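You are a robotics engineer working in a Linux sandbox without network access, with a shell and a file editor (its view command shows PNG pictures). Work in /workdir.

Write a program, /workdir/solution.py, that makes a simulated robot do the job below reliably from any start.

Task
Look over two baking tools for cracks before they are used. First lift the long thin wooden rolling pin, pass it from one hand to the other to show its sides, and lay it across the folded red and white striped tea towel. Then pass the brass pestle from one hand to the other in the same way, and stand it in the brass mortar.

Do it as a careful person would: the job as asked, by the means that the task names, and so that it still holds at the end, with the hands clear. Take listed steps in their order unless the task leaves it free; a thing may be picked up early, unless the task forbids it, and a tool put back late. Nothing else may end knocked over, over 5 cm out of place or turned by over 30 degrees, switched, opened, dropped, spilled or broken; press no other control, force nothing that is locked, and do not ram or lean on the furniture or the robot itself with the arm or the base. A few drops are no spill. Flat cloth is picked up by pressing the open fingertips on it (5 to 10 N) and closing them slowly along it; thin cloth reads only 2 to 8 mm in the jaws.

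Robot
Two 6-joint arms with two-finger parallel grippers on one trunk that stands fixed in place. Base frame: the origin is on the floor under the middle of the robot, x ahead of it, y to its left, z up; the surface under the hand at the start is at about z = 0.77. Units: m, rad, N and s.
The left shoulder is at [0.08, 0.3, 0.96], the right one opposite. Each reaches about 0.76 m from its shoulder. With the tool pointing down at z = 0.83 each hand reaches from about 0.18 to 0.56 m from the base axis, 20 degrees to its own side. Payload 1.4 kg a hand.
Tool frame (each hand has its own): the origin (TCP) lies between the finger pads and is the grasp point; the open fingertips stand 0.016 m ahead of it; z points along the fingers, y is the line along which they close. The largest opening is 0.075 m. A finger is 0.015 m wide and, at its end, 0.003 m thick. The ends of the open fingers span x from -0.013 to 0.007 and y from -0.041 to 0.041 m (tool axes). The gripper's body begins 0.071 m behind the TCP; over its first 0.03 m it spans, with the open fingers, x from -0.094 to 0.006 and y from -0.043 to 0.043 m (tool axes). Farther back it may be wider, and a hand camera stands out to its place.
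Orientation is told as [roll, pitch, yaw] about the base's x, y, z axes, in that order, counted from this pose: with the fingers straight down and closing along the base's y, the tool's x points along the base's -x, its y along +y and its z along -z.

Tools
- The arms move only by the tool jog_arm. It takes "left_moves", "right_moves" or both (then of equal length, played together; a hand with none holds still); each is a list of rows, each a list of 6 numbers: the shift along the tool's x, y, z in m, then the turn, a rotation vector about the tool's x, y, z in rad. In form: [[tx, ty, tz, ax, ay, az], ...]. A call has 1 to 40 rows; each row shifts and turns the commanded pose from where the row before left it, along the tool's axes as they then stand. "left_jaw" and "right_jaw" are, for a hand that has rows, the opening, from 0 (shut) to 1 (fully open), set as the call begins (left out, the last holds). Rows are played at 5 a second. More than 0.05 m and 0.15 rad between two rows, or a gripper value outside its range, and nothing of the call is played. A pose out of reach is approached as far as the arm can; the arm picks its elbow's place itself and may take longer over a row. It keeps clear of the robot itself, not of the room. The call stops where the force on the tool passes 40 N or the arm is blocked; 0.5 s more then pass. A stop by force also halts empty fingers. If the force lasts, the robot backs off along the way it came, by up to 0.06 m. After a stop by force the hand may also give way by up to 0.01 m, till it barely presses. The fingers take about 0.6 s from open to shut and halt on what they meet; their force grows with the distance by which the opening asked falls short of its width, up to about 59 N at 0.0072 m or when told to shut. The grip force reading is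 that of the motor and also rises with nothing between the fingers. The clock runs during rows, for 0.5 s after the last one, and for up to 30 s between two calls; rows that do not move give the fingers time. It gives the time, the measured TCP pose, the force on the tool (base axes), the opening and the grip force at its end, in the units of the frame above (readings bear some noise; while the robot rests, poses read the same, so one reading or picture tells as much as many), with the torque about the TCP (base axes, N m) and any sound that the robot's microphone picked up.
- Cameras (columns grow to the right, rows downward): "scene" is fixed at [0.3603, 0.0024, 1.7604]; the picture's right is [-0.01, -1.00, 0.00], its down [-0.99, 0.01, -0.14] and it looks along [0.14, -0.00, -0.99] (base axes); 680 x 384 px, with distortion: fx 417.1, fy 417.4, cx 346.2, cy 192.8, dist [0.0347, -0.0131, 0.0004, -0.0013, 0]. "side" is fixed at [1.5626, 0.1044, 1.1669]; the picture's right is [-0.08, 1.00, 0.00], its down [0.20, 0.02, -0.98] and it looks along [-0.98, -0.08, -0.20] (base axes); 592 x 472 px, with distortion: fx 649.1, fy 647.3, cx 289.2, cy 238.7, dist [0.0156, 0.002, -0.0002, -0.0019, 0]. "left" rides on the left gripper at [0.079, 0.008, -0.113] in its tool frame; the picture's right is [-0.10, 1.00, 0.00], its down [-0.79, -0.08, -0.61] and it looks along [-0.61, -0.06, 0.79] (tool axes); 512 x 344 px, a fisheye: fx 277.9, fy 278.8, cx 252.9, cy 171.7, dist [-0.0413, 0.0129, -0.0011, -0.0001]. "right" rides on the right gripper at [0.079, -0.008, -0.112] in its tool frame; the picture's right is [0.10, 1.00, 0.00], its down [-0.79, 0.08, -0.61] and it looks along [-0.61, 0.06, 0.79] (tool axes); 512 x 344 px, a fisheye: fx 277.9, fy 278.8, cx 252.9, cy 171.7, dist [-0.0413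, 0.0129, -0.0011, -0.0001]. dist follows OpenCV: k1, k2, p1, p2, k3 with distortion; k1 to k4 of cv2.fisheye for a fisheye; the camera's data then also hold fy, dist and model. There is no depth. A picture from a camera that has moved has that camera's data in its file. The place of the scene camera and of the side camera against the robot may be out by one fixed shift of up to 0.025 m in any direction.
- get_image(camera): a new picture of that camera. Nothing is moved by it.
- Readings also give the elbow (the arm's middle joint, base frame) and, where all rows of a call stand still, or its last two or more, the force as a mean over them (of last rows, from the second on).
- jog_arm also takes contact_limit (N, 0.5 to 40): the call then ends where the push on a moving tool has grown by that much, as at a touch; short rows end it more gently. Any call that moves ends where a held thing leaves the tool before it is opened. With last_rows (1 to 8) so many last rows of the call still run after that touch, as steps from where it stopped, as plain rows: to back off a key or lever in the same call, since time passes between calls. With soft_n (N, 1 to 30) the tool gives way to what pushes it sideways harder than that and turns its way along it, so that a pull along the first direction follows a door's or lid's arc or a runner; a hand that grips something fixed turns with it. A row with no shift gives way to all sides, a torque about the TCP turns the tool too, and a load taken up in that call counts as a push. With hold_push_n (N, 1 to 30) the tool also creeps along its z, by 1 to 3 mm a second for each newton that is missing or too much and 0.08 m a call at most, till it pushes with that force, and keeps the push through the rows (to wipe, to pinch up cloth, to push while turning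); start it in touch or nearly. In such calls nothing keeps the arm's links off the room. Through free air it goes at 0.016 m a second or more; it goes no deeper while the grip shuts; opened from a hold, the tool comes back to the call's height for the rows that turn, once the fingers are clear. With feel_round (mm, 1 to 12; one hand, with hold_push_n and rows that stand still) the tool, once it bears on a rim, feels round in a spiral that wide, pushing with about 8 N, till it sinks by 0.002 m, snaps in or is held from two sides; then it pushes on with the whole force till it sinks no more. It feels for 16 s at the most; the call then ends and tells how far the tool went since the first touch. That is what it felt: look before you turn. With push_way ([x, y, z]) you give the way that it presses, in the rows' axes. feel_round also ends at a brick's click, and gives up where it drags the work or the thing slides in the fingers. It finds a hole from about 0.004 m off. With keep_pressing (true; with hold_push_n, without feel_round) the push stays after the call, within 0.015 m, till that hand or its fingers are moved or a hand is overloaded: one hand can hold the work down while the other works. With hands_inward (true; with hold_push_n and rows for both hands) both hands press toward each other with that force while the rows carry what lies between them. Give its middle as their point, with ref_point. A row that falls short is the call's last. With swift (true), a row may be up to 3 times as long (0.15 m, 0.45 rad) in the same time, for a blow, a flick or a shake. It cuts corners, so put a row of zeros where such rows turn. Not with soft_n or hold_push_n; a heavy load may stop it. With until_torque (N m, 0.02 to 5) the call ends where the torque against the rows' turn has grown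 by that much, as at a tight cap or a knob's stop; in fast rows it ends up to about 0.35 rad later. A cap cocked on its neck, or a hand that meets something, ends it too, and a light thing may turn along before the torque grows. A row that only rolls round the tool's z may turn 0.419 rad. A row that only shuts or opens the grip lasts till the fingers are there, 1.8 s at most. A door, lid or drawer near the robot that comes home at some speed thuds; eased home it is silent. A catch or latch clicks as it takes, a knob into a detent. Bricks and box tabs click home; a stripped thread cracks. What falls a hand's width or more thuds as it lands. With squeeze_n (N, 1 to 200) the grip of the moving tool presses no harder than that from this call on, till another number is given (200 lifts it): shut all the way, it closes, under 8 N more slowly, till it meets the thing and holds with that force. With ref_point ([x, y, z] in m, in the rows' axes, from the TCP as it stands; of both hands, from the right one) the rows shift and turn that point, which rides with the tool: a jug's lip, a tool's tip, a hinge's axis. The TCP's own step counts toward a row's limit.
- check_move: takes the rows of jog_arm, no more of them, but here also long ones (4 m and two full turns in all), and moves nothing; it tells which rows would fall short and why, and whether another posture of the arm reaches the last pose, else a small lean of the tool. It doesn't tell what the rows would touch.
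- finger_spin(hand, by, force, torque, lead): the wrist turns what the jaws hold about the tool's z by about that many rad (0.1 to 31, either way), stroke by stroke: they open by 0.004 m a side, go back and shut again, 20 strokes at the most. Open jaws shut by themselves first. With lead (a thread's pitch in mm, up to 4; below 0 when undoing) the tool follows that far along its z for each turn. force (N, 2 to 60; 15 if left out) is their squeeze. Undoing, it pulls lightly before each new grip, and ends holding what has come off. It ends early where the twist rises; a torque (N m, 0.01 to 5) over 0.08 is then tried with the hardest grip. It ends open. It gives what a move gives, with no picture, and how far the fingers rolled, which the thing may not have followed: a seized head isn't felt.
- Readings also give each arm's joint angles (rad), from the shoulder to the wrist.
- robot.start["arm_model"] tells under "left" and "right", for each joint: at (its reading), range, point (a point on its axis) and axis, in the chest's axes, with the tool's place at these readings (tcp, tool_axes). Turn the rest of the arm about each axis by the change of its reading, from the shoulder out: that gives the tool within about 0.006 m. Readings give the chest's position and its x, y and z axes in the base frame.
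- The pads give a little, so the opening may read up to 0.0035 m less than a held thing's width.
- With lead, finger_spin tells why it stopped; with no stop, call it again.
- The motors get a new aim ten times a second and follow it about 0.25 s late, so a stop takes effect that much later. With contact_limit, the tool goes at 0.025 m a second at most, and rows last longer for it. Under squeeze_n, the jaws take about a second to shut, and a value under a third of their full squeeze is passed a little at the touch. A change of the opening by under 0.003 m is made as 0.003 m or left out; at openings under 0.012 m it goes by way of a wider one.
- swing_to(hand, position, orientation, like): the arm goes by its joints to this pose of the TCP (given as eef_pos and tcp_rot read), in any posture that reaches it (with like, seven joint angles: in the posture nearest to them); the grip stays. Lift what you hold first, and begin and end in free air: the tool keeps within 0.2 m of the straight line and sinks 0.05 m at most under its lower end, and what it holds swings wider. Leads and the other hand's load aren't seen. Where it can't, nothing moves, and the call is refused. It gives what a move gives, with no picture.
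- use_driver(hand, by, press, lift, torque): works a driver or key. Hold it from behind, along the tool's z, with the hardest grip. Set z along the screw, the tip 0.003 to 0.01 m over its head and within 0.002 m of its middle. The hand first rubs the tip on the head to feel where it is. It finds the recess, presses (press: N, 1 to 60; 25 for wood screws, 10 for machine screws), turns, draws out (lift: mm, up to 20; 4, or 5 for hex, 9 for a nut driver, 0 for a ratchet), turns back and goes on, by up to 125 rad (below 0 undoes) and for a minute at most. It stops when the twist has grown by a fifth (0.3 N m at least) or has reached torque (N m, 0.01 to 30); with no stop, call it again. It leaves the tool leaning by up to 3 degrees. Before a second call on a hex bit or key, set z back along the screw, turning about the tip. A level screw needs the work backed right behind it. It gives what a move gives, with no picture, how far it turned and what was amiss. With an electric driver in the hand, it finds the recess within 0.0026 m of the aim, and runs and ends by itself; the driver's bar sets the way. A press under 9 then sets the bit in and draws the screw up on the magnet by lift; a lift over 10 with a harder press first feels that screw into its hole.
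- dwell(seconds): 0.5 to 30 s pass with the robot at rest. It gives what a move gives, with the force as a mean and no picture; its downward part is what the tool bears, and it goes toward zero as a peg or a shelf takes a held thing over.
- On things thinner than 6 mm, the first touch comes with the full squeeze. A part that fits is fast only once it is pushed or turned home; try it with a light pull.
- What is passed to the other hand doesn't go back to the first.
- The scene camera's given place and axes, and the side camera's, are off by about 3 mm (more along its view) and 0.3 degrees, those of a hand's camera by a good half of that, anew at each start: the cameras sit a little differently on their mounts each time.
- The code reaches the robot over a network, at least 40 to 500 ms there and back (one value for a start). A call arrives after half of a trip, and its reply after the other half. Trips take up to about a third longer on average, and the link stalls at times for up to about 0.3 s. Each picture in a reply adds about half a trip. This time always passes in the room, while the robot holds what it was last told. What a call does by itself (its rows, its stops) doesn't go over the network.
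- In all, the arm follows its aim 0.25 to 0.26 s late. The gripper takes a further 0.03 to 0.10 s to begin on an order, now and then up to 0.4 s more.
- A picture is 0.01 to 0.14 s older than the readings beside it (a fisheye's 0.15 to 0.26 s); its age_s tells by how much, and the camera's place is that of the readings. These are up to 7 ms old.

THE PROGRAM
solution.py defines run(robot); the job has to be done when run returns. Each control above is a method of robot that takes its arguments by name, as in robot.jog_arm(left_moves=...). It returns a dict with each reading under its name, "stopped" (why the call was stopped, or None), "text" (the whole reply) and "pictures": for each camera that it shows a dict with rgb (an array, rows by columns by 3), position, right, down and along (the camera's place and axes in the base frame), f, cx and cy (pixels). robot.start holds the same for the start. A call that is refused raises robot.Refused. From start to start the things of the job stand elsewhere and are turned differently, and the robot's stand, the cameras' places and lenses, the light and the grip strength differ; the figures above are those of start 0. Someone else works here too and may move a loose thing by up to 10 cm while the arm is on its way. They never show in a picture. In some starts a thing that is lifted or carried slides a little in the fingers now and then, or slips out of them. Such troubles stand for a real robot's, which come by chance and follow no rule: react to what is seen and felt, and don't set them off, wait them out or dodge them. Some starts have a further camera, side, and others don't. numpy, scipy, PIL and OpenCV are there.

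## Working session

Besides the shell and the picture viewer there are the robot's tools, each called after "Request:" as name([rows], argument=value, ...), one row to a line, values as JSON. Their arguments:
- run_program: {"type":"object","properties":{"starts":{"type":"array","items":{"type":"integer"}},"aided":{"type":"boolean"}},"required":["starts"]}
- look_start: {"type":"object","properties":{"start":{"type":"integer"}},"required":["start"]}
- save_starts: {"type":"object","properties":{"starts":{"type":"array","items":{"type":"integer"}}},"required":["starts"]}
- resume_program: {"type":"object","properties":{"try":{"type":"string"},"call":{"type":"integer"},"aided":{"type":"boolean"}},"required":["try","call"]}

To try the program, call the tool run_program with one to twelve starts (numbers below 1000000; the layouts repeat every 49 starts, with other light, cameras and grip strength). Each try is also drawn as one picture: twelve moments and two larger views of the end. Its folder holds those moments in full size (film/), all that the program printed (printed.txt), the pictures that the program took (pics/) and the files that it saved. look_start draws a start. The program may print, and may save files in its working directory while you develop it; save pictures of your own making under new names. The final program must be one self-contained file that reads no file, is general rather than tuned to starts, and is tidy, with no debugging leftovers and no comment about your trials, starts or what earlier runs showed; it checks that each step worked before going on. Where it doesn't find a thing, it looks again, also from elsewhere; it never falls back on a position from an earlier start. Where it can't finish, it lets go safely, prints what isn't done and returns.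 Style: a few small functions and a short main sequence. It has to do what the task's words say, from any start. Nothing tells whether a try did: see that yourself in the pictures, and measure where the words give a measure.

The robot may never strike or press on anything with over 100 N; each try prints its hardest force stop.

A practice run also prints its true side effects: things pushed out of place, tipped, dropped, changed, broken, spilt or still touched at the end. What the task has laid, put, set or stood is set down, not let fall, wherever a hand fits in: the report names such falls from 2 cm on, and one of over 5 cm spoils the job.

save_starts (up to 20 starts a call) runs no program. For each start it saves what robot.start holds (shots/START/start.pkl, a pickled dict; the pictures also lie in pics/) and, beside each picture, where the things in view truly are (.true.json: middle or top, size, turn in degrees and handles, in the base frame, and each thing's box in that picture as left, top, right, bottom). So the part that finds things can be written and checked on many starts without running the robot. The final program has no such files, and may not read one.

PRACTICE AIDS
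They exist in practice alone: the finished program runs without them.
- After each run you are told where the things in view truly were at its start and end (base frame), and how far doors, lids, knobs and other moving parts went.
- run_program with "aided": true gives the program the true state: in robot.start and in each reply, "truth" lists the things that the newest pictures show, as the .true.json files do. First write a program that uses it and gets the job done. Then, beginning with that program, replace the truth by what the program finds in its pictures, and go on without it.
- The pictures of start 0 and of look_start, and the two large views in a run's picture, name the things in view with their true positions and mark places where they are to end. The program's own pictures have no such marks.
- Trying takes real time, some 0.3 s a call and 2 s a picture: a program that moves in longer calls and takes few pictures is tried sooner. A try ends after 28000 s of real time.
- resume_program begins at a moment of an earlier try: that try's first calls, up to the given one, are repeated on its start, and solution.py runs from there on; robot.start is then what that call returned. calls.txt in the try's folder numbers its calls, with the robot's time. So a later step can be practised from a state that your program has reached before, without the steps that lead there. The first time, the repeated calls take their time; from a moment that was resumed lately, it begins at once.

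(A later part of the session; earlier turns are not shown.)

Request:
run_program(starts=[955,1006,1057,1108,1159,1210,1261,1312], aided=true)

```text
start 955: the program ran to its end; ended at 284 s after 107 calls; force stops 0; side effects: none; picture: runs/016_start955/film.png
truly, at the start (base frame, m): thin rolling pin middle [0.463, 0.046, 0.781], turned -130.0 degrees; folded tea towel middle [0.585, -0.302, 0.778], turned -45.0 degrees; brass pestle middle [0.665, 0.028, 0.784], turned 45.0 degrees; brass mortar middle [0.747, -0.187, 0.808], turned 89.0 degrees; side stand middle [3.98, 1.533, 0.36], turned -45.0 degrees; paste bowl middle [0.53, -0.53, 0.795], turned 45.0 degrees; bean pot middle [0.686, -0.431, 0.8], turned 45.0 degrees; sponge middle [0.233, -0.587, 0.786]; red pepper middle [0.368, -0.642, 0.789], turned 50.0 degrees; red pepper middle [0.402, -0.676, 0.789], turned 47.0 degrees; small steel bowl middle [0.785, -0.332, 0.79], turned 45.0 degrees; red pepper middle [0.314, -0.696, 0.789], turned 44.0 degrees; enamel tray middle [0.375, -0.703, 0.78], turned 45.0 degrees; tea spoon middle [0.7, -0.573, 0.772], turned 45.0 degrees; red pepper middle [0.435, -0.711, 0.789], turned 47.0 degrees; red pepper middle [0.349, -0.728, 0.789], turned 44.0 degrees
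truly, at the end (base frame, m): thin rolling pin middle [0.58, -0.287, 0.797], turned 103.0 degrees; folded tea towel middle [0.585, -0.302, 0.778], turned -45.0 degrees; brass pestle middle [0.747, -0.189, 0.865], turned -39.0 degrees; brass mortar middle [0.747, -0.187, 0.808], turned 89.0 degrees; side stand middle [3.98, 1.533, 0.36], turned -45.0 degrees; sponge middle [0.233, -0.587, 0.786]; red pepper middle [0.368, -0.642, 0.789], turned 50.0 degrees; paste bowl middle [0.53, -0.53, 0.795], turned 45.0 degrees; red pepper middle [0.402, -0.676, 0.789], turned 47.0 degrees; red pepper middle [0.314, -0.696, 0.789], turned 44.0 degrees; enamel tray middle [0.375, -0.703, 0.78], turned 45.0 degrees; red pepper middle [0.349, -0.728, 0.789], turned 44.0 degrees; red pepper middle [0.435, -0.711, 0.789], turned 47.0 degrees; red pepper middle [0.383, -0.762, 0.789], turned 39.0 degrees; bean pot middle [0.686, -0.431, 0.8], turned 45.0 degrees
truly, parts that move: press ram slides from 0 (shut) to 75 (open) mm: -0 at the start, -0 to -0 on the way, -0 at the end; coffee mill crank turns from 0 (shut) to 360 (open) degrees: -0 at the start, -0 to -0 on the way, -0 at the end
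[7] FAKE rolling pin [ 79.9 -38.8   0. ]
[10] Trouble: the rolling pin is no longer where it was
[33] FAKE tea towel [65.4 27.9  0. ]
[39] Trouble: the tea towel is no longer where it was
[61] FAKE pestle [59.   0.3  0. ]
[64] Trouble: the pestle is no longer where it was
calls 107 time 283.3 cpu 89

start 1006: the program ran to its end; ended at 318 s after 139 calls; force stops 0; side effects: none; picture: runs/016_start1006/film.png
truly, at the start (base frame, m): thin rolling pin middle [0.458, 0.1, 0.781], turned 90.0 degrees; folded tea towel middle [0.605, -0.088, 0.778], turned 112.0 degrees; brass pestle middle [0.551, 0.24, 0.784], turned 90.0 degrees; brass mortar middle [0.701, 0.106, 0.808], turned 82.0 degrees; tea glass middle [0.69, 0.45, 0.813], turned 90.0 degrees; sponge middle [0.68, -0.5, 0.786]; garlic clove middle [0.748, 0.311, 0.777], turned -150.0 degrees; garlic clove middle [0.748, 0.276, 0.777], turned -170.0 degrees; tea glass middle [0.67, 0.54, 0.813], turned 90.0 degrees; garlic clove middle [0.749, 0.242, 0.777], turned 170.0 degrees; red pepper middle [0.814, -0.444, 0.789], turned 95.0 degrees
truly, at the end (base frame, m): thin rolling pin middle [0.601, -0.092, 0.797], turned 15.0 degrees; folded tea towel middle [0.605, -0.088, 0.778], turned 112.0 degrees; brass pestle middle [0.699, 0.103, 0.865], turned -58.0 degrees; brass mortar middle [0.701, 0.106, 0.808], turned 82.0 degrees; side stand middle [1.83, 3.648, 0.36], turned 0.0 degrees; sponge middle [0.68, -0.5, 0.786]; tea glass middle [0.69, 0.45, 0.813], turned 90.0 degrees; tea glass middle [0.67, 0.54, 0.813], turned 90.0 degrees
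truly, parts that move: coffee mill crank turns from 0 (shut) to 360 (open) degrees: -0 at the start, -0 to -0 on the way, -0 at the end
[27] FAKE tea towel [-13.7 -39.9   0. ]
[32] Trouble: the tea towel is no longer where it was
[74] FAKE mortar [63.  -2.9  0. ]
[79] Trouble: the mortar is no longer where it was
[89] Trouble: stopped in row 7 (right hand): the arm was blocked; the commanded pose is now the measured one
[109] Trouble: stopped in row 15 (right hand): the arm was blocked; the commanded pose is now the measured one
[112] Trouble: stopped in row 5 (right hand): the arm was blocked; the commanded pose is now the measured one
calls 139 time 316.5 cpu 81

start 1057: the program ran to its end; ended at 268 s after 106 calls; force stops 0; side effects: none; picture: runs/016_start1057/film.png
truly, at the start (base frame, m): thin rolling pin middle [0.519, 0.15, 0.781], turned 46.0 degrees; folded tea towel middle [0.472, -0.205, 0.778], turned -174.0 degrees; brass pestle middle [0.7, 0.134, 0.784], turned 45.0 degrees; brass mortar middle [0.745, -0.055, 0.808], turned -141.0 degrees; side stand middle [4.015, 1.639, 0.36], turned -45.0 degrees; paste bowl middle [0.566, -0.424, 0.795], turned 45.0 degrees; sponge middle [0.269, -0.481, 0.786]; red pepper middle [0.403, -0.536, 0.789], turned 50.0 degrees; red pepper middle [0.437, -0.57, 0.789], turned 47.0 degrees; red pepper middle [0.349, -0.59, 0.789], turned 44.0 degrees; enamel tray middle [0.41, -0.597, 0.78], turned 45.0 degrees; red pepper middle [0.47, -0.604, 0.789], turned 47.0 degrees; red pepper middle [0.385, -0.622, 0.789], turned 44.0 degrees; bean pot middle [0.721, -0.325, 0.8], turned 45.0 degrees; red pepper middle [0.419, -0.656, 0.789], turned 39.0 degrees; tea spoon middle [0.735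, -0.467, 0.772], turned 45.0 degrees
truly, at the end (base frame, m): thin rolling pin middle [0.469, -0.195, 0.797], turned 93.0 degrees; folded tea towel middle [0.472, -0.205, 0.778], turned -174.0 degrees; brass pestle middle [0.747, -0.059, 0.865], turned -41.0 degrees; brass mortar middle [0.745, -0.055, 0.808], turned -141.0 degrees; side stand middle [4.015, 1.639, 0.36], turned -45.0 degrees; sponge middle [0.269, -0.481, 0.786]; red pepper middle [0.403, -0.536, 0.789], turned 50.0 degrees; red pepper middle [0.349, -0.59, 0.789], turned 44.0 degrees; red pepper middle [0.437, -0.57, 0.789], turned 47.0 degrees; enamel tray middle [0.41, -0.597, 0.78], turned 45.0 degrees; red pepper middle [0.385, -0.622, 0.789], turned 44.0 degrees; paste bowl middle [0.566, -0.424, 0.795], turned 45.0 degrees; red pepper middle [0.47, -0.604, 0.789], turned 47.0 degrees; red pepper middle [0.419, -0.656, 0.789], turned 39.0 degrees
[7] FAKE rolling pin [-95.3 -23.9   0. ]
[10] Trouble: the rolling pin is no longer where it was
[34] FAKE tea towel [82.5 -9.3  0. ]
[39] Trouble: the tea towel is no longer where it was
[60] FAKE pestle [29.5 83.4  0. ]
[63] Trouble: the pestle is no longer where it was
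calls 106 time 267.0 cpu 87

start 1108: the program ran to its end; ended at 263 s after 108 calls; force stops 0; side effects: none; picture: runs/016_start1108/film.png
truly, at the start (base frame, m): thin rolling pin middle [0.552, 0.088, 0.781], turned -133.0 degrees; folded tea towel middle [0.469, -0.227, 0.778], turned 56.0 degrees; brass pestle middle [0.7, 0.063, 0.784], turned 45.0 degrees; brass mortar middle [0.69, -0.139, 0.808], turned -115.0 degrees; side stand middle [4.015, 1.568, 0.36], turned -45.0 degrees; paste bowl middle [0.566, -0.495, 0.795], turned 45.0 degrees; sponge middle [0.269, -0.552, 0.786]; red pepper middle [0.403, -0.607, 0.789], turned 50.0 degrees; bean pot middle [0.721, -0.396, 0.8], turned 45.0 degrees; red pepper middle [0.437, -0.64, 0.789], turned 47.0 degrees; red pepper middle [0.349, -0.66, 0.789], turned 44.0 degrees; enamel tray middle [0.41, -0.668, 0.78], turned 45.0 degrees; red pepper middle [0.47, -0.675, 0.789], turned 47.0 degrees; red pepper middle [0.385, -0.693, 0.789], turned 44.0 degrees; tea spoon middle [0.735, -0.538, 0.772], turned 45.0 degrees; small steel bowl middle [0.82, -0.297, 0.79], turned 45.0 degrees
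truly, at the end (base frame, m): thin rolling pin middle [0.461, -0.218, 0.797], turned 151.0 degrees; folded tea towel middle [0.469, -0.227, 0.778], turned 56.0 degrees; brass pestle middle [0.69, -0.141, 0.865], turned -87.0 degrees; brass mortar middle [0.69, -0.139, 0.808], turned -115.0 degrees; side stand middle [4.015, 1.568, 0.36], turned -45.0 degrees; sponge middle [0.269, -0.552, 0.786]; red pepper middle [0.403, -0.607, 0.789], turned 50.0 degrees; red pepper middle [0.349, -0.66, 0.789], turned 44.0 degrees; red pepper middle [0.437, -0.64, 0.789], turned 47.0 degrees; paste bowl middle [0.566, -0.495, 0.795], turned 45.0 degrees; enamel tray middle [0.41, -0.668, 0.78], turned 45.0 degrees; red pepper middle [0.385, -0.693, 0.789], turned 44.0 degrees; red pepper middle [0.47, -0.675, 0.789], turned 47.0 degrees; red pepper middle [0.419, -0.727, 0.789], turned 39.0 degrees
[27] FAKE tea towel [-6.1 55.8  0. ]
[32] Trouble: the tea towel is no longer where it was
[53] FAKE pestle [-44.6 -38.    0. ]
[56] Trouble: the pestle is no longer where it was
[80] FAKE mortar [-60.  -44.7   0. ]
[85] Trouble: the mortar is no longer where it was
calls 108 time 261.8 cpu 72

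start 1159: the program ran to its end; ended at 235 s after 92 calls; force stops 0; side effects: none; picture: runs/016_start1159/film.png
truly, at the start (base frame, m): thin rolling pin middle [0.405, 0.141, 0.781], turned 57.0 degrees; folded tea towel middle [0.395, -0.129, 0.778], turned -40.0 degrees; brass pestle middle [0.594, 0.099, 0.784], turned 45.0 degrees; brass mortar middle [0.67, -0.005, 0.808], turned 45.0 degrees; side stand middle [3.909, 1.604, 0.36], turned -45.0 degrees; paste bowl middle [0.46, -0.46, 0.795], turned 45.0 degrees; bean pot middle [0.615, -0.361, 0.8], turned 45.0 degrees; red pepper middle [0.297, -0.571, 0.789], turned 50.0 degrees; red pepper middle [0.331, -0.605, 0.789], turned 47.0 degrees; tea spoon middle [0.629, -0.502, 0.772], turned 45.0 degrees; small steel bowl middle [0.714, -0.262, 0.79], turned 45.0 degrees; sponge middle [0.163, -0.516, 0.786]; red pepper middle [0.364, -0.64, 0.789], turned 47.0 degrees; enamel tray middle [0.304, -0.632, 0.78], turned 45.0 degrees; garlic clove middle [0.736, -0.04, 0.777], turned 125.0 degrees
truly, at the end (base frame, m): thin rolling pin middle [0.396, -0.131, 0.797], turned 130.0 degrees; folded tea towel middle [0.395, -0.129, 0.778], turned -40.0 degrees; brass pestle middle [0.67, -0.007, 0.865], turned -16.0 degrees; brass mortar middle [0.67, -0.005, 0.808], turned 45.0 degrees; side stand middle [3.909, 1.604, 0.36], turned -45.0 degrees; paste bowl middle [0.46, -0.46, 0.795], turned 45.0 degrees; red pepper middle [0.297, -0.571, 0.789], turned 50.0 degrees; sponge middle [0.163, -0.516, 0.786]; red pepper middle [0.331, -0.605, 0.789], turned 47.0 degrees; red pepper middle [0.243, -0.625, 0.789], turned 44.0 degrees; enamel tray middle [0.304, -0.632, 0.78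], turned 45.0 degrees; red pepper middle [0.364, -0.64, 0.789], turned 47.0 degrees; red pepper middle [0.278, -0.658, 0.789], turned 44.0 degrees; red pepper middle [0.313, -0.692, 0.789], turned 39.0 degrees; bean pot middle [0.615, -0.361, 0.8], turned 45.0 degrees; tea spoon middle [0.629, -0.502, 0.772], turned 45.0 degrees
truly, parts that move: coffee mill crank turns from 0 (shut) to 360 (open) degrees: -0 at the start, -0 to -0 on the way, -0 at the end
[64] FAKE mortar [25.9 90.1  0. ]
[69] Trouble: the mortar is no longer where it was
calls 92 time 234.0 cpu 61

start 1210: the program ran to its end; ended at 268 s after 101 calls; force stops 0; side effects: none; picture: runs/016_start1210/film.png
truly, at the start (base frame, m): thin rolling pin middle [0.566, 0.068, 0.781], turned -142.0 degrees; folded tea towel middle [0.459, -0.349, 0.778], turned -17.0 degrees; brass pestle middle [0.7, -0.007, 0.784], turned 45.0 degrees; brass mortar middle [0.639, -0.115, 0.808], turned 115.0 degrees; side stand middle [4.015, 1.498, 0.36], turned -45.0 degrees; paste bowl middle [0.566, -0.566, 0.795], turned 45.0 degrees; sponge middle [0.269, -0.622, 0.786]; bean pot middle [0.721, -0.467, 0.8], turned 45.0 degrees; red pepper middle [0.403, -0.677, 0.789], turned 50.0 degrees; red pepper middle [0.437, -0.711, 0.789], turned 47.0 degrees; small steel bowl middle [0.82, -0.368, 0.79], turned 45.0 degrees; red pepper middle [0.349, -0.731, 0.789], turned 44.0 degrees
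truly, at the end (base frame, m): thin rolling pin middle [0.454, -0.337, 0.797], turned -21.0 degrees; folded tea towel middle [0.459, -0.349, 0.778], turned -17.0 degrees; brass pestle middle [0.639, -0.115, 0.865], turned -16.0 degrees; brass mortar middle [0.639, -0.115, 0.808], turned 115.0 degrees; side stand middle [4.015, 1.498, 0.36], turned -45.0 degrees; sponge middle [0.269, -0.622, 0.786]; red pepper middle [0.403, -0.677, 0.789], turned 50.0 degrees; paste bowl middle [0.566, -0.566, 0.795], turned 45.0 degrees; red pepper middle [0.349, -0.731, 0.789], turned 44.0 degrees; red pepper middle [0.437, -0.711, 0.789], turned 47.0 degrees; enamel tray middle [0.41, -0.738, 0.78], turned 45.0 degrees; red pepper middle [0.385, -0.764, 0.789], turned 44.0 degrees; red pepper middle [0.47, -0.746, 0.789], turned 47.0 degrees
[7] FAKE rolling pin [-81.   29.8   0. ]
[10] Trouble: the rolling pin is no longer where it was
[36] FAKE tea towel [-10.6  48.4   0. ]
[41] Trouble: the tea towel is no longer where it was
calls 101 time 266.6 cpu 71

start 1261: the program ran to its end; ended at 300 s after 115 calls; force stops 0; side effects: mortar was pushed out of place; picture: runs/016_start1261/film.png
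truly, at the start (base frame, m): thin rolling pin middle [0.474, -0.106, 0.781], turned 135.0 degrees; folded tea towel middle [0.696, 0.054, 0.778], turned 48.0 degrees; brass pestle middle [0.432, 0.135, 0.784], turned 135.0 degrees; brass mortar middle [0.536, 0.21, 0.808], turned 135.0 degrees; tea glass middle [0.382, 0.382, 0.813], turned 135.0 degrees; garlic clove middle [0.521, 0.324, 0.777], turned -105.0 degrees; tea glass middle [0.304, 0.431, 0.813], turned 135.0 degrees; garlic clove middle [0.546, 0.3, 0.777], turned -125.0 degrees; garlic clove middle [0.571, 0.276, 0.777], turned -145.0 degrees; juice jug middle [0.53, 0.461, 0.815], turned -165.0 degrees; pomegranate half middle [0.438, 0.566, 0.792], turned 135.0 degrees; tea saucer middle [0.219, 0.516, 0.778], turned 169.0 degrees; ground coffee pot middle [0.693, 0.382, 0.795], turned -45.0 degrees; pomegranate half middle [0.368, 0.615, 0.792], turned 135.0 degrees; pomegranate half middle [0.509, 0.622, 0.792], turned 135.0 degrees; pomegranate half middle [0.435, 0.668, 0.792], turned 135.0 degrees
truly, at the end (base frame, m): thin rolling pin middle [0.686, 0.035, 0.797], turned 40.0 degrees; folded tea towel middle [0.696, 0.054, 0.778], turned 48.0 degrees; brass pestle middle [0.612, 0.226, 0.865], turned 101.0 degrees; brass mortar middle [0.614, 0.226, 0.808], turned 100.0 degrees; tea glass middle [0.304, 0.431, 0.813], turned 135.0 degrees; tea glass middle [0.382, 0.382, 0.813], turned 135.0 degrees; tea saucer middle [0.219, 0.516, 0.778], turned 169.0 degrees; pomegranate half middle [0.438, 0.566, 0.792], turned 135.0 degrees; pomegranate half middle [0.368, 0.615, 0.792], turned 135.0 degrees; juice jug middle [0.53, 0.461, 0.815], turned -165.0 degrees; garlic clove middle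 [0.521, 0.324, 0.777], turned -105.0 degrees; coffee cup middle [0.118, 0.591, 0.796], turned -165.0 degrees; garlic clove middle [0.546, 0.3, 0.777], turned -125.0 degrees; walnut middle [0.247, 0.686, 0.785], turned -150.0 degrees; pomegranate half middle [0.435, 0.668, 0.792], turned 135.0 degrees; pomegranate half middle [0.509, 0.622, 0.792], turned 135.0 degrees
truly, parts that move: press ram slides from 0 (shut) to 75 (open) mm: -0 at the start, -0 to -0 on the way, -0 at the end
[7] FAKE rolling pin [-43.4  35.7   0. ]
[10] Trouble: the rolling pin is no longer where it was
[36] FAKE tea towel [-65.3 -43.9   0. ]
[41] Trouble: the tea towel is no longer where it was
[66] FAKE pestle [-55.3  38.    0. ]
[69] Trouble: the pestle is no longer where it was
calls 115 time 298.6 cpu 84

start 1312: the program ran to its end; ended at 262 s after 102 calls; force stops 0; side effects: none; picture: runs/016_start1312/film.png
truly, at the start (base frame, m): thin rolling pin middle [0.501, -0.006, 0.781], turned 45.0 degrees; folded tea towel middle [0.584, -0.231, 0.778], turned -125.0 degrees; brass pestle middle [0.665, 0.028, 0.784], turned 45.0 degrees; brass mortar middle [0.741, -0.076, 0.808], turned 45.0 degrees; side stand middle [3.98, 1.533, 0.36], turned -45.0 degrees; paste bowl middle [0.53, -0.53, 0.795], turned 45.0 degrees; bean pot middle [0.686, -0.431, 0.8], turned 45.0 degrees; sponge middle [0.233, -0.587, 0.786]; red pepper middle [0.368, -0.642, 0.789], turned 50.0 degrees; red pepper middle [0.402, -0.676, 0.789], turned 47.0 degrees; small steel bowl middle [0.785, -0.332, 0.79], turned 45.0 degrees; red pepper middle [0.314, -0.696, 0.789], turned 44.0 degrees; enamel tray middle [0.375, -0.703, 0.78], turned 45.0 degrees; tea spoon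 middle [0.7, -0.573, 0.772], turned 45.0 degrees; red pepper middle [0.435, -0.711, 0.789], turned 47.0 degrees; red pepper middle [0.349, -0.728, 0.789], turned 44.0 degrees
truly, at the end (base frame, m): thin rolling pin middle [0.577, -0.225, 0.797], turned 136.0 degrees; folded tea towel middle [0.584, -0.231, 0.778], turned -125.0 degrees; brass pestle middle [0.738, -0.075, 0.865], turned -65.0 degrees; brass mortar middle [0.741, -0.076, 0.808], turned 45.0 degrees; side stand middle [3.98, 1.533, 0.36], turned -45.0 degrees; sponge middle [0.233, -0.587, 0.786]; red pepper middle [0.368, -0.642, 0.789], turned 50.0 degrees; paste bowl middle [0.53, -0.53, 0.795], turned 45.0 degrees; red pepper middle [0.402, -0.676, 0.789], turned 47.0 degrees; red pepper middle [0.314, -0.696, 0.789], turned 44.0 degrees; enamel tray middle [0.375, -0.703, 0.78], turned 45.0 degrees; red pepper middle [0.349, -0.728, 0.789], turned 44.0 degrees; red pepper middle [0.435, -0.711, 0.789], turned 47.0 degrees; red pepper middle [0.383, -0.762, 0.789], turned 39.0 degrees; bean pot middle [0.686, -0.431, 0.8], turned 45.0 degrees
[7] FAKE rolling pin [ 29.2 -43.5   0. ]
[10] Trouble: the rolling pin is no longer where it was
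[73] FAKE mortar [-64.7 -27.9   0. ]
[78] Trouble: the mortar is no longer where it was
calls 102 time 260.4 cpu 68
```

```bash
cd /workdir; ls runs | tail -30; export OMP_NUM_THREADS=1; grep -v "plan_route\|register" runs/016_start1261/dev.txt | cut -c1-220 | sed -n 60,200p
```

```text
013_start152
013_start203
013_start254
013_start305
013_start356
013_start37
013_start6
014_start152
014_start305
014_start37
014_start492
014_start547
014_start598
014_start649
014_start700
014_start751
014_start802
014_start853
014_start904
015_start15
015_start547
015_start853
016_start1006
016_start1057
016_start1108
016_start1159
016_start1210
016_start1261
016_start1312
016_start955
[ 59 149.0] find tea[693  50 778]h50 s0.0 err[-15.2 -10.9   0.5] tilt0
[ 59 149.0] check_place 0.0 tea[693  50 778]h50 s0.0 err[-15.2 -10.9   0.5] tilt0
[ 61 155.4] slide right miss[ 1.6  1.  -3. ][-0.3  0.3 -0.3] F[ 1.   0.5 -1.5]
[ 66 163.0] fit pes m-0.60
[ 66 163.0] find mor[626 233 809] err[0.8 0.2 0.6] tilt0 | tea[693  50 778]h50 s0.0 err[-15.2 -10.9   0.5] tilt0 | rol[701  44 798]h-140 s0.1 err[3.  2.4 0.5] tilt81 | pes[446 142 783]h38 s-0.1 err[ 2.2  0.2 -0.9] tilt91
[ 66 163.0] FAKE pestle [-55.3  38.    0. ]
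[ 66 163.0] plan_take left 3.9
[ 66 163.0] plan_goal right 1.8 st35 ln-4.1 w1 off[-0.  0. -0.]
[ 66 163.0] plan_take right 4.0
[ 66 163.0] plan_goal left 1.6 st35 ln-6.1 w1 off[0. 0. 0.]
[ 66 163.0] plan_take right 4.0
[ 69 178.0] fit pes m-0.74
[ 69 178.0] fit pes m-0.00
[ 69 178.0] find pes[446 142 784]h38 s-0.0 err[2.1 0.  0.4] tilt91
[ 69 178.0] Trouble: the pestle is no longer where it was
[ 74 187.9] fit pes m-0.34
[ 74 187.9] find mor[626 233 809] err[0.6 0.2 0.7] tilt0 | tea[693  50 778]h50 s0.0 err[-15.2 -10.9   0.5] tilt0 | rol[701  44 798]h-140 s0.0 err[2.9 2.4 0.7] tilt81 | pes[446 142 784]h38 s-0.1 err[ 2.2  0.2 -0.3] tilt91
[ 74 187.9] plan_take left 3.9
[ 74 187.9] plan_goal right 1.8 st35 ln-4.4 w1 off[0. 0. 0.]
[ 74 187.9] plan_take right 3.7
[ 74 187.9] plan_goal left 1.6 st35 ln-6.3 w1 off[0. 0. 0.]
[ 74 187.9] plan_take right 3.7
[ 77 201.6] fit pes m0.75
[ 77 201.6] fit pes m0.00
[ 77 201.6] find pes[448 143 784]h38 s-0.1 err[ 4.   1.2 -0.2] tilt91
[ 77 201.6] check_place 2.0 pes[448 143 784]h38 s-0.1 err[ 4.   1.2 -0.2] tilt91
[ 77 201.6] plan_take right 2.9
[ 78 206.7] slide right miss[2.1 1.1 4.5][ 0.2 -0.5 -0.1] F[-4.  -5.7 -1.2]
[ 82 214.5] slide right miss[1.4 3.  0.4][ 0.7 -0.3  0.2] F[1.8 2.4 2.4]
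[ 83 216.7] clasp right gap18.0 st-16 ln28.5 w1 off[2.4 0.  4.4] pes[450 140 784]h38 s-0.1 err[ 2.1  4.5 -0.3] tilt91
[ 84 220.8] slide right miss[0.6 1.6 0.1][ 0.1 -0.1  0.1] F[ 0.4  0.5 -4.6]
[ 84 220.8] plan_goal left 1.6 st35 ln-6.3 w1 off[0. 0. 0.]
[ 89 229.5] find mor[626 233 809] err[0.4 0.3 0.7] tilt0
[ 89 229.5] fit pes m1.43
[ 89 229.5] fit pes m1.43
[ 89 229.5] check_grip right gap18.0 st-14 ln29.2 w1 off[ 2.  -4.5  3.6] pes[367 193 901]h25 s-5.2 err[ 2.5 -1.  -0.4] tilt95
[ 90 236.0] slide left miss[-3.8  0.6 -3.7][ 0.1  0.7 -0.2] F[ 2.2  3.6 -0.5]
[ 93 242.9] slide left miss[-1.5 -0.7  0.3][-0.2  0.5  0.1] F[-1.2  0.4 -1.3]
[ 94 245.1] clasp left gap18.7 st33 ln-6.4 w1 off[ 0.1  0.  -0.8] pes[367 193 901]h25 s-5.4 err[ 2.4 -0.6 -1.2] tilt95
[ 96 250.1] slide right miss[ 1.  -0.  -2.1][-0.1  0.1 -0.4] F[ 0.5  0.4 -2.6]
[ 97 254.9] plan_goal left 1.3 st33 ln-6.4 w1 off[ 0.1  0.  -0.8]
[102 267.8] fit pes m0.80
[102 267.8] fit pes m0.80
[102 267.8] check_grip left gap18.7 st34 ln-6.6 w1 off[ 0.4 -4.4 -3.4] pes[613 233 959]h18 s89.9 err[2.1 0.7 1.9] tilt1
[102 267.8] find mor[626 233 809] err[ 0.7 -0.2  0.9] tilt0
[102 267.8] check_place 0.5 mor[626 233 809] err[ 0.7 -0.2  0.9] tilt0
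[102 267.8] plan_goal left 0.8 st34 ln-6.6 w1 off[ 0.4 -4.4 -3.4]
[103 273.0] slide left miss[-1.   1.   6.5][-0.3 -0.6  0. ] F[-4.   1.3 -2.8]
[105 277.7] slide left miss[ 1.6 -0.4  2.2][-0.3 -0.4 -0.1] F[-1.8  0.9  0.3]
[106 281.7] touch_down miss[-0.4  0.3 -3.5] F[-0.9 -0.5  2.8] left gap18.7 st34 ln-6.6 w1 off[ 0.4 -4.4 -3.4] pes[626 233 864]h21 s89.9 err[ 1.3 -0.9 -0.5] tilt1
[108 281.7] find mor[627 234 809] err[1.8 0.6 0.8] tilt0
[108 281.7] check_place 1.4 mor[627 234 809] err[1.8 0.6 0.8] tilt0
[110 289.2] slide left miss[ 0.3 -0.3 -1.1][-0.1  0.2  0. ] F[ 3.4 -1.4 -2. ]
[115 298.6] fit pes m0.39
[115 298.6] fit pes m0.36
[115 298.6] fit pes m-0.98
[115 298.6] fit pes m-1.22
[115 298.6] fit pes m-1.57
[115 298.6] fit pes m-1.38
[115 298.6] find mor[626 233 809] err[0.7 0.3 0.8] tilt0 | tea[693  50 778]h50 s0.0 err[-15.2 -10.9   0.5] tilt0 | rol[701  44 798]h-140 s0.0 err[3.1 2.5 0.5] tilt81 | pes[625 233 865]h22 s89.9 err[ 1.2  0.6 -0.5] tilt0
```

```bash
cd /workdir; cat src/e_act.py
```

```text
# ---------------------------------------------------------------- moving and looking

PARKED = np.array([0.495, -0.179, 2.024, 1.057, 0.368, 0.973])
GIVE = np.array([0.0, 0.0125, 0.0125, 0.07, 0.07, 0.07])
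FRICTION = np.array([0.004, 0.01, 0.012, 0.006, 0.005, 0.004])
STILL = [0.0] * 6


class Work:
    """The robot, with what is known of its arms and the table."""

    def __init__(self, robot):
        self.robot, self.table, self.receivers = robot, Table(), {}
        self.arms = left, right = Arm("left", robot.start), Arm("right", robot.start)
        left.other, right.other = right, left
        self.lattice = find_lattice(View(robot.start["pictures"]["scene"]))
        for arm in self.arms:
            self.view(arm.hand, robot.start)

    def holder(self):
        return next((arm for arm in self.arms if arm.load), None)

    def call(self, **arguments):
        """Jog the arms, and see that they were not stopped and still hold their load."""
        try:
            reply = self.robot.jog_arm(**arguments)
        except self.robot.Refused as refusal:
            raise Trouble(refusal)
        for arm in self.arms:
            arm.read(reply)
            if reply["stopped"] or (arm.hand + "_moves" in arguments and "as far as the arm can" in reply["text"]):
                arm.aim = arm.joints
        for arm in self.arms:
            if arm.load and (arm.gap < 0.008 or f"({arm.hand} hand): the held thing left" in reply["text"]):
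                shape, arm.load = arm.load[0], None
                raise Trouble(f"the {shape.name} slipped out of the {arm.hand} hand")
        if reply["stopped"]:
            raise Trouble(reply["stopped"])

    def jog(self, arm, path, speed=1.0, gap=None):
        """Command the arm along a joint path, easing in and out."""
        def rows_along(joints):
            places, axes = arm.as_read(joints)
            return np.c_[apply(back(axes[:-1]), np.diff(places, axis=0)), twist(back(axes[:-1]) @ axes[1:])]

        path = np.vstack([arm.aim, np.clip(path, *LIMITS)])
        rows = rows_along(path)
        steps = np.max([length(rows[:, :3]) / 0.04, length(rows[:, 3:]) / 0.12, abs(np.diff(path, axis=0)).max(1) / 0.13], 0)
        marks = np.r_[0, np.cumsum(steps + 1e-6)] / speed
        count = np.arange(int(marks[-1]) + 4)
        pace = np.minimum(np.minimum((count + 1) / 2, (count[::-1] + 1) / 5), 1)
        times = np.r_[0, np.cumsum(pace)] / pace.sum() * marks[-1]
        rows = rows_along(vector(*[np.interp(times, marks, column) for column in path.T])).tolist() + [STILL]
        arm.aim, jaw = path[-1], {} if gap is None else {arm.hand + "_jaw": gap / JAWS}
        for first in range(0, len(rows), 40):
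            self.call(**{arm.hand + "_moves": rows[first:first + 40]}, **jaw)

    def follow(self, arm, path, speed=1.0, gap=None):
        """Follow a joint path, aiming ahead by the joints' friction and the sag under the load."""
        lead = FRICTION * np.tanh(np.gradient(path, axis=0) * len(path) / 0.03)
        if arm.load:
            shape, grip = arm.load
            middle, axis = carried(grip, arm.tool(path[:, None] + 1e-3 * np.r_[np.zeros((1, 6)), np.eye(6)]))
            height = (middle + shape.balance * axis)[..., 2]
            lead += GIVE * shape.weight * (height[:, 1:] - height[:, :1]) / 1e-3
        self.jog(arm, path + lead, speed * (0.75 if arm.load else 1), gap)

    def travel(self, arm, goal, gap=None):
        if abs(goal - arm.joints).max() > 0.03 or gap:
            self.follow(arm, plan_route(self.table, arm, goal), gap=gap)

    def park(self, arm):
        self.travel(arm, PARKED * [arm.side, 1, 1, 1, arm.side, arm.side], JAWS)

    def slide(self, arm, goal, tolerance=0.004, speed=0.5):
        """Take the tool straight to where the joints `goal` have it, and make up what it lags."""
        (start, begin), (end, finish) = arm.tool(), arm.tool(goal)
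        t = np.linspace(0, 1, 9)[:, None]
        path = arm.reach(start + t * (end - start), spin(t * twist(finish @ begin.T)) @ begin)
        self.follow(arm, np.where(np.isfinite(path), path, arm.joints + t * (goal - arm.joints)), speed)
        for _ in range(3):
            lag = length(end - arm.tool()[0])
            if lag < tolerance and length(twist(finish @ arm.tool()[1].T)) < 6 * tolerance:
                return
            self.jog(arm, arm.aim + (goal - arm.joints) * 0.015 / max(lag, 0.015), speed)
        if length(end - arm.tool()[0]) > 0.008 + 2 * tolerance:
            raise Trouble(f"the {arm.hand} hand is held up")

    def jaws(self, arm, gap):
        self.call(**{arm.hand + "_moves": [STILL] * 5, arm.hand + "_jaw": gap / JAWS})

    def withdraw(self, arm, distance=0.09):
        self.slide(arm, plan_way(self.table, arm, arm.joints, arm.gap, arm.load, distance), 0.025)

    def view(self, camera, reply=None):
        """A picture from its true place, with the arms masked; a hand's also corrects its arm."""
        view = View((reply or self.robot.get_image(camera=camera))["pictures"][camera])
        for arm in self.arms:
            if arm.hand == camera:
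                (read, read_axes), (place, axes) = arm.as_read(arm.joints), arm.tool()
                view.carry(read, place - read, axes @ read_axes.T)
                fix = self.lattice and register(view, self.lattice, place, max(0.06 / (1 + len(arm.fixes)), 0.015))
                view.anchored = bool(fix)
                if fix:
                    shift, turn, covariance = fix
                    view.carry(place, shift, turn)
                    arm.learn(place + shift, turn @ axes, covariance)
        view.hidden |= view.covered(np.vstack([arm.balls(arm.joints, arm.gap) for arm in self.arms]) + [0, 0, 0, 0.003])
        return view

    def look(self, *arms):
        """Views from above and from these hands, as far as their places are sure."""
        return [view for view in map(self.view, [arm.hand for arm in arms] + ["scene"]) if view.anchored][::-1]

    def find(self, views, shapes):
        """Find these things anew; returns those that are not to be seen."""
        poses, missing = self.table.poses, []
        for shape in shapes:
            pose = locate(shape, views, poses, poses.get(shape))
            if pose is None:
                missing.append(shape)
            else:
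                poses[shape] = pose
        return missing

    def make_room(self):
        """Draw each hand back from whatever it is close to, and park the empty ones."""
        for arm in sorted(self.arms, key=lambda arm: arm.load is not None):
            if not arm.load and arm.gap < OPENING - 0.005:
                self.jaws(arm, OPENING)
            if min(self.table.room(arm.body()).min(), apart(arm.body(), arm.other.body()).min()) < 0.02:
                self.withdraw(arm, 0.07)
            if not arm.load:
                self.park(arm)

    def survey(self):
        """Find the things, if need be from further places, and chart the table. With a load in
        hand, only its place has to be found."""
        self.make_room()
        self.lattice = self.lattice or find_lattice(self.view("scene"))
        if not self.lattice:
            raise Trouble("the tablecloth is not to be seen")
        views, holder = self.look(*self.arms), self.holder()
        missing = self.find(views, [PLACES[holder.load[0]]] if holder else [TOWEL, MORTAR, PIN, PESTLE])
        for ahead, aside in ((0.65, 0.05), (0.45, 0.0), (0.6, 0.3)):
            for arm in self.arms:
                if missing and arm is not holder:
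                    self.travel(arm, plan_watch(self.table, arm, np.array([ahead, aside * arm.side, TABLE]), AHEAD))
                    missing = self.find(self.look(arm), missing)
                    self.park(arm)
        if holder:
            check_grip(self, holder, views)
        if missing:
            raise NoWay(f"the {missing[0].name} is not to be seen")
        if not holder:
            self.table.chart(views, self.lattice)


# ---------------------------------------------------------------- the steps

def check_grip(work, arm, views):
    """See how the rod really lies in the fingers."""
    shape, before = arm.load
    arm.load = shape, find_held(shape, before, arm.tool(), views, work.table.poses) or before


def check_place(work, shape, views):
    """See that a resting thing is still in its place; returns how far it is off."""
    poses, before = work.table.poses, work.table.poses[shape]
    if work.find(views, [shape]) or length(poses[shape][0] - before[0]) > 0.025:
        raise Trouble(f"the {shape.name} is no longer where it was")
    return length(poses[shape][0] - before[0])


def approach(work, arm, plan, look):
    """Wait short of the planned joints and look, until the plan holds; returns its joints."""
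    moved = np.inf
    for _ in range(5):
        cost, goal = plan()[:2]
        if cost > BLOCKED:
            raise NoWay(f"the place is out of the {arm.hand} hand's reach")
        short = plan_way(work.table, arm, goal, arm.gap if arm.load else OPENING, arm.load, 0.09)
        if moved < 0.015 and abs(short - arm.joints).max() < 0.35:
            work.slide(arm, short, 0.008)
            return goal
        work.travel(arm, short, None if arm.load else OPENING)
        moved = look()
    raise Trouble("the things keep moving")


def clasp(work, arm, shape, pose):
    work.jaws(arm, 0.0)
    if not 0.012 < arm.gap < 0.034:
        work.jaws(arm, OPENING)
        raise Trouble(f"the {arm.hand} hand missed the {shape.name}")
    arm.load = shape, between_pads(in_hand(pose, arm.tool()))


def choose_grasp(work, shape):
    """The arm and the grips for lifting a rod. One that has been passed stays with its receiver."""
    table, rest, receiver = work.table, work.table.without(shape), work.receivers.get(shape)
    for grips in ([PUTTING_GRIPS[shape]] if shape is PESTLE else []) + [LIFTING_GRIPS[shape]]:
        if receiver and plan_take(table, receiver, shape, *grips)[0] + plan_goal(rest, receiver, shape)[0] < BLOCKED:
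            return receiver, grips
    work.receivers.pop(shape, None)
    return min(work.arms, key=lambda arm: plan_take(table, arm, shape, *grips)[0] + plan_goal(rest, arm.other, shape)[0]), grips


def lift(work, shape):
    arm, grips = choose_grasp(work, shape)
    goal = approach(work, arm, lambda: plan_take(work.table, arm, shape, *grips),
                    lambda: check_place(work, shape, work.look(arm)))
    work.slide(arm, goal, 0.0025)
    clasp(work, arm, shape, work.table.poses[shape])
    del work.table.poses[shape]
    work.withdraw(arm, 0.11)


def hand_over(work, giver):
    table, taker, (shape, (middle, axis)) = work.table, giver.other, giver.load
    if shape is PIN and middle @ axis < 0:
        giver.load = shape, (middle, -axis)
    grip = plan_goal(table, taker, shape)[2]
    giving, taking = plan_meeting(table, giver, grip)
    work.travel(giver, giving)

    def short_by(distance):
        place, axes = holding(grip, carried(giver.load[1], giver.tool()), taker.tool(taking)[1][:, 2])
        joints = taker.reach(place - distance * axes[:, 2], axes)
        if strain(table, taker, joints[None], OPENING, None, giver.body())[0] > BLOCKED:
            raise NoWay(f"the {taker.hand} hand cannot get at the {shape.name}")
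        return joints

    work.travel(taker, short_by(0.07), OPENING)
    views = work.look(giver, taker)
    work.find(views, [MORTAR])
    check_grip(work, giver, views)
    work.slide(taker, short_by(0.06), 0.006)
    work.slide(taker, short_by(0.0), 0.003)
    clasp(work, taker, shape, carried(giver.load[1], giver.tool()))
    giver.load, work.receivers[shape] = None, taker
    work.jaws(giver, OPENING)
    work.withdraw(giver, 0.08)
    work.park(giver)


def touch_down(work, arm, goal):
    """Stop just above the goal, then let the arm slacken so that the support takes the weight."""
    place, axes = arm.tool(goal)
    rise = arm.reach(place + 0.005 * UP, axes) - goal
    work.slide(arm, goal + rise, 0.003)
    work.jog(arm, goal - 1.4 * rise, 0.1)


def release(work, arm):
    shape, grip = arm.load
    work.table.poses[shape], arm.load = carried(grip, arm.tool()), None
    work.jaws(arm, OPENING)
    work.withdraw(arm)


def lay_aside(work, arm):
    """Lay the load on a free part of the table."""
    work.make_room()
    check_grip(work, arm, work.look(*work.arms))
    (shape, grip), table = arm.load, work.table
    centre = np.array([0.5, 0.1 * arm.side, TABLE])
    plan = plan_put(table, arm, shape, *lying_at(table, arm, shape, centre, 0.25, 0.7), grip)
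    touch_down(work, arm, approach(work, arm, lambda: plan, lambda: 0.0))
    release(work, arm)


def put(work, arm):
    shape, target, table, watcher = arm.load[0], PLACES[arm.load[0]], work.table, arm.other

    def watch():
        point, before = (table.poses[target][0] + carried(arm.load[1], arm.tool())[0]) / 2, arm.load[1]
        work.travel(watcher, plan_watch(table, watcher, point, arm.tool()[1][:, 1]), JAWS)
        views = work.look(arm, watcher)
        check_grip(work, arm, views)
        shift, (middle, axis) = check_place(work, target, views), arm.load[1]
        if shape is PIN:  # A pin that has sagged in the pads turns level again as the towel takes it.
            arm.load = shape, (middle + (middle @ axis) * (before[1] - axis), before[1])
        return max(shift, length(arm.load[1][0] - before[0]))

    touch_down(work, arm, approach(work, arm, lambda: plan_goal(table, arm, shape, arm.load[1]), watch))
    check_place(work, target, work.look(watcher))
    release(work, arm)


def undone(work):
    """The tools that have not yet been passed and put in their places."""
    poses = work.table.poses
    placed = {PIN: PIN in poses and TOWEL in poses and on_towel(poses[PIN][0], poses[TOWEL], 0.035),
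              PESTLE: PESTLE in poses and poses[PESTLE][1][2] > 0.6}
    return [shape for shape in placed if not (placed[shape] and shape in work.receivers)]


def attempt(step, *arguments):
    try:
        return step(*arguments)
    except (Trouble, ValueError) as trouble:
        print("Trouble:", trouble)


def advance(work):
    """Look round and take the next tool as far as it will go; returns whether all is done."""
    try:
        work.survey()
        if not work.holder():
            if not undone(work):
                return True
            lift(work, undone(work)[0])
        if work.holder() is not work.receivers.get(work.holder().load[0]):
            hand_over(work, work.holder())
        put(work, work.holder())
    except NoWay as trouble:
        print("Trouble:", trouble)
        if work.holder():
            lay_aside(work, work.holder())


def run(robot):
    work = Work(robot)
    if any(attempt(advance, work) for _ in range(12)):
        return
    if work.holder():
        attempt(lay_aside, work, work.holder())
    attempt(work.survey)
    for shape in undone(work):
        print(f"Not done: the {shape.name} has not been passed over and put in its place.")
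```

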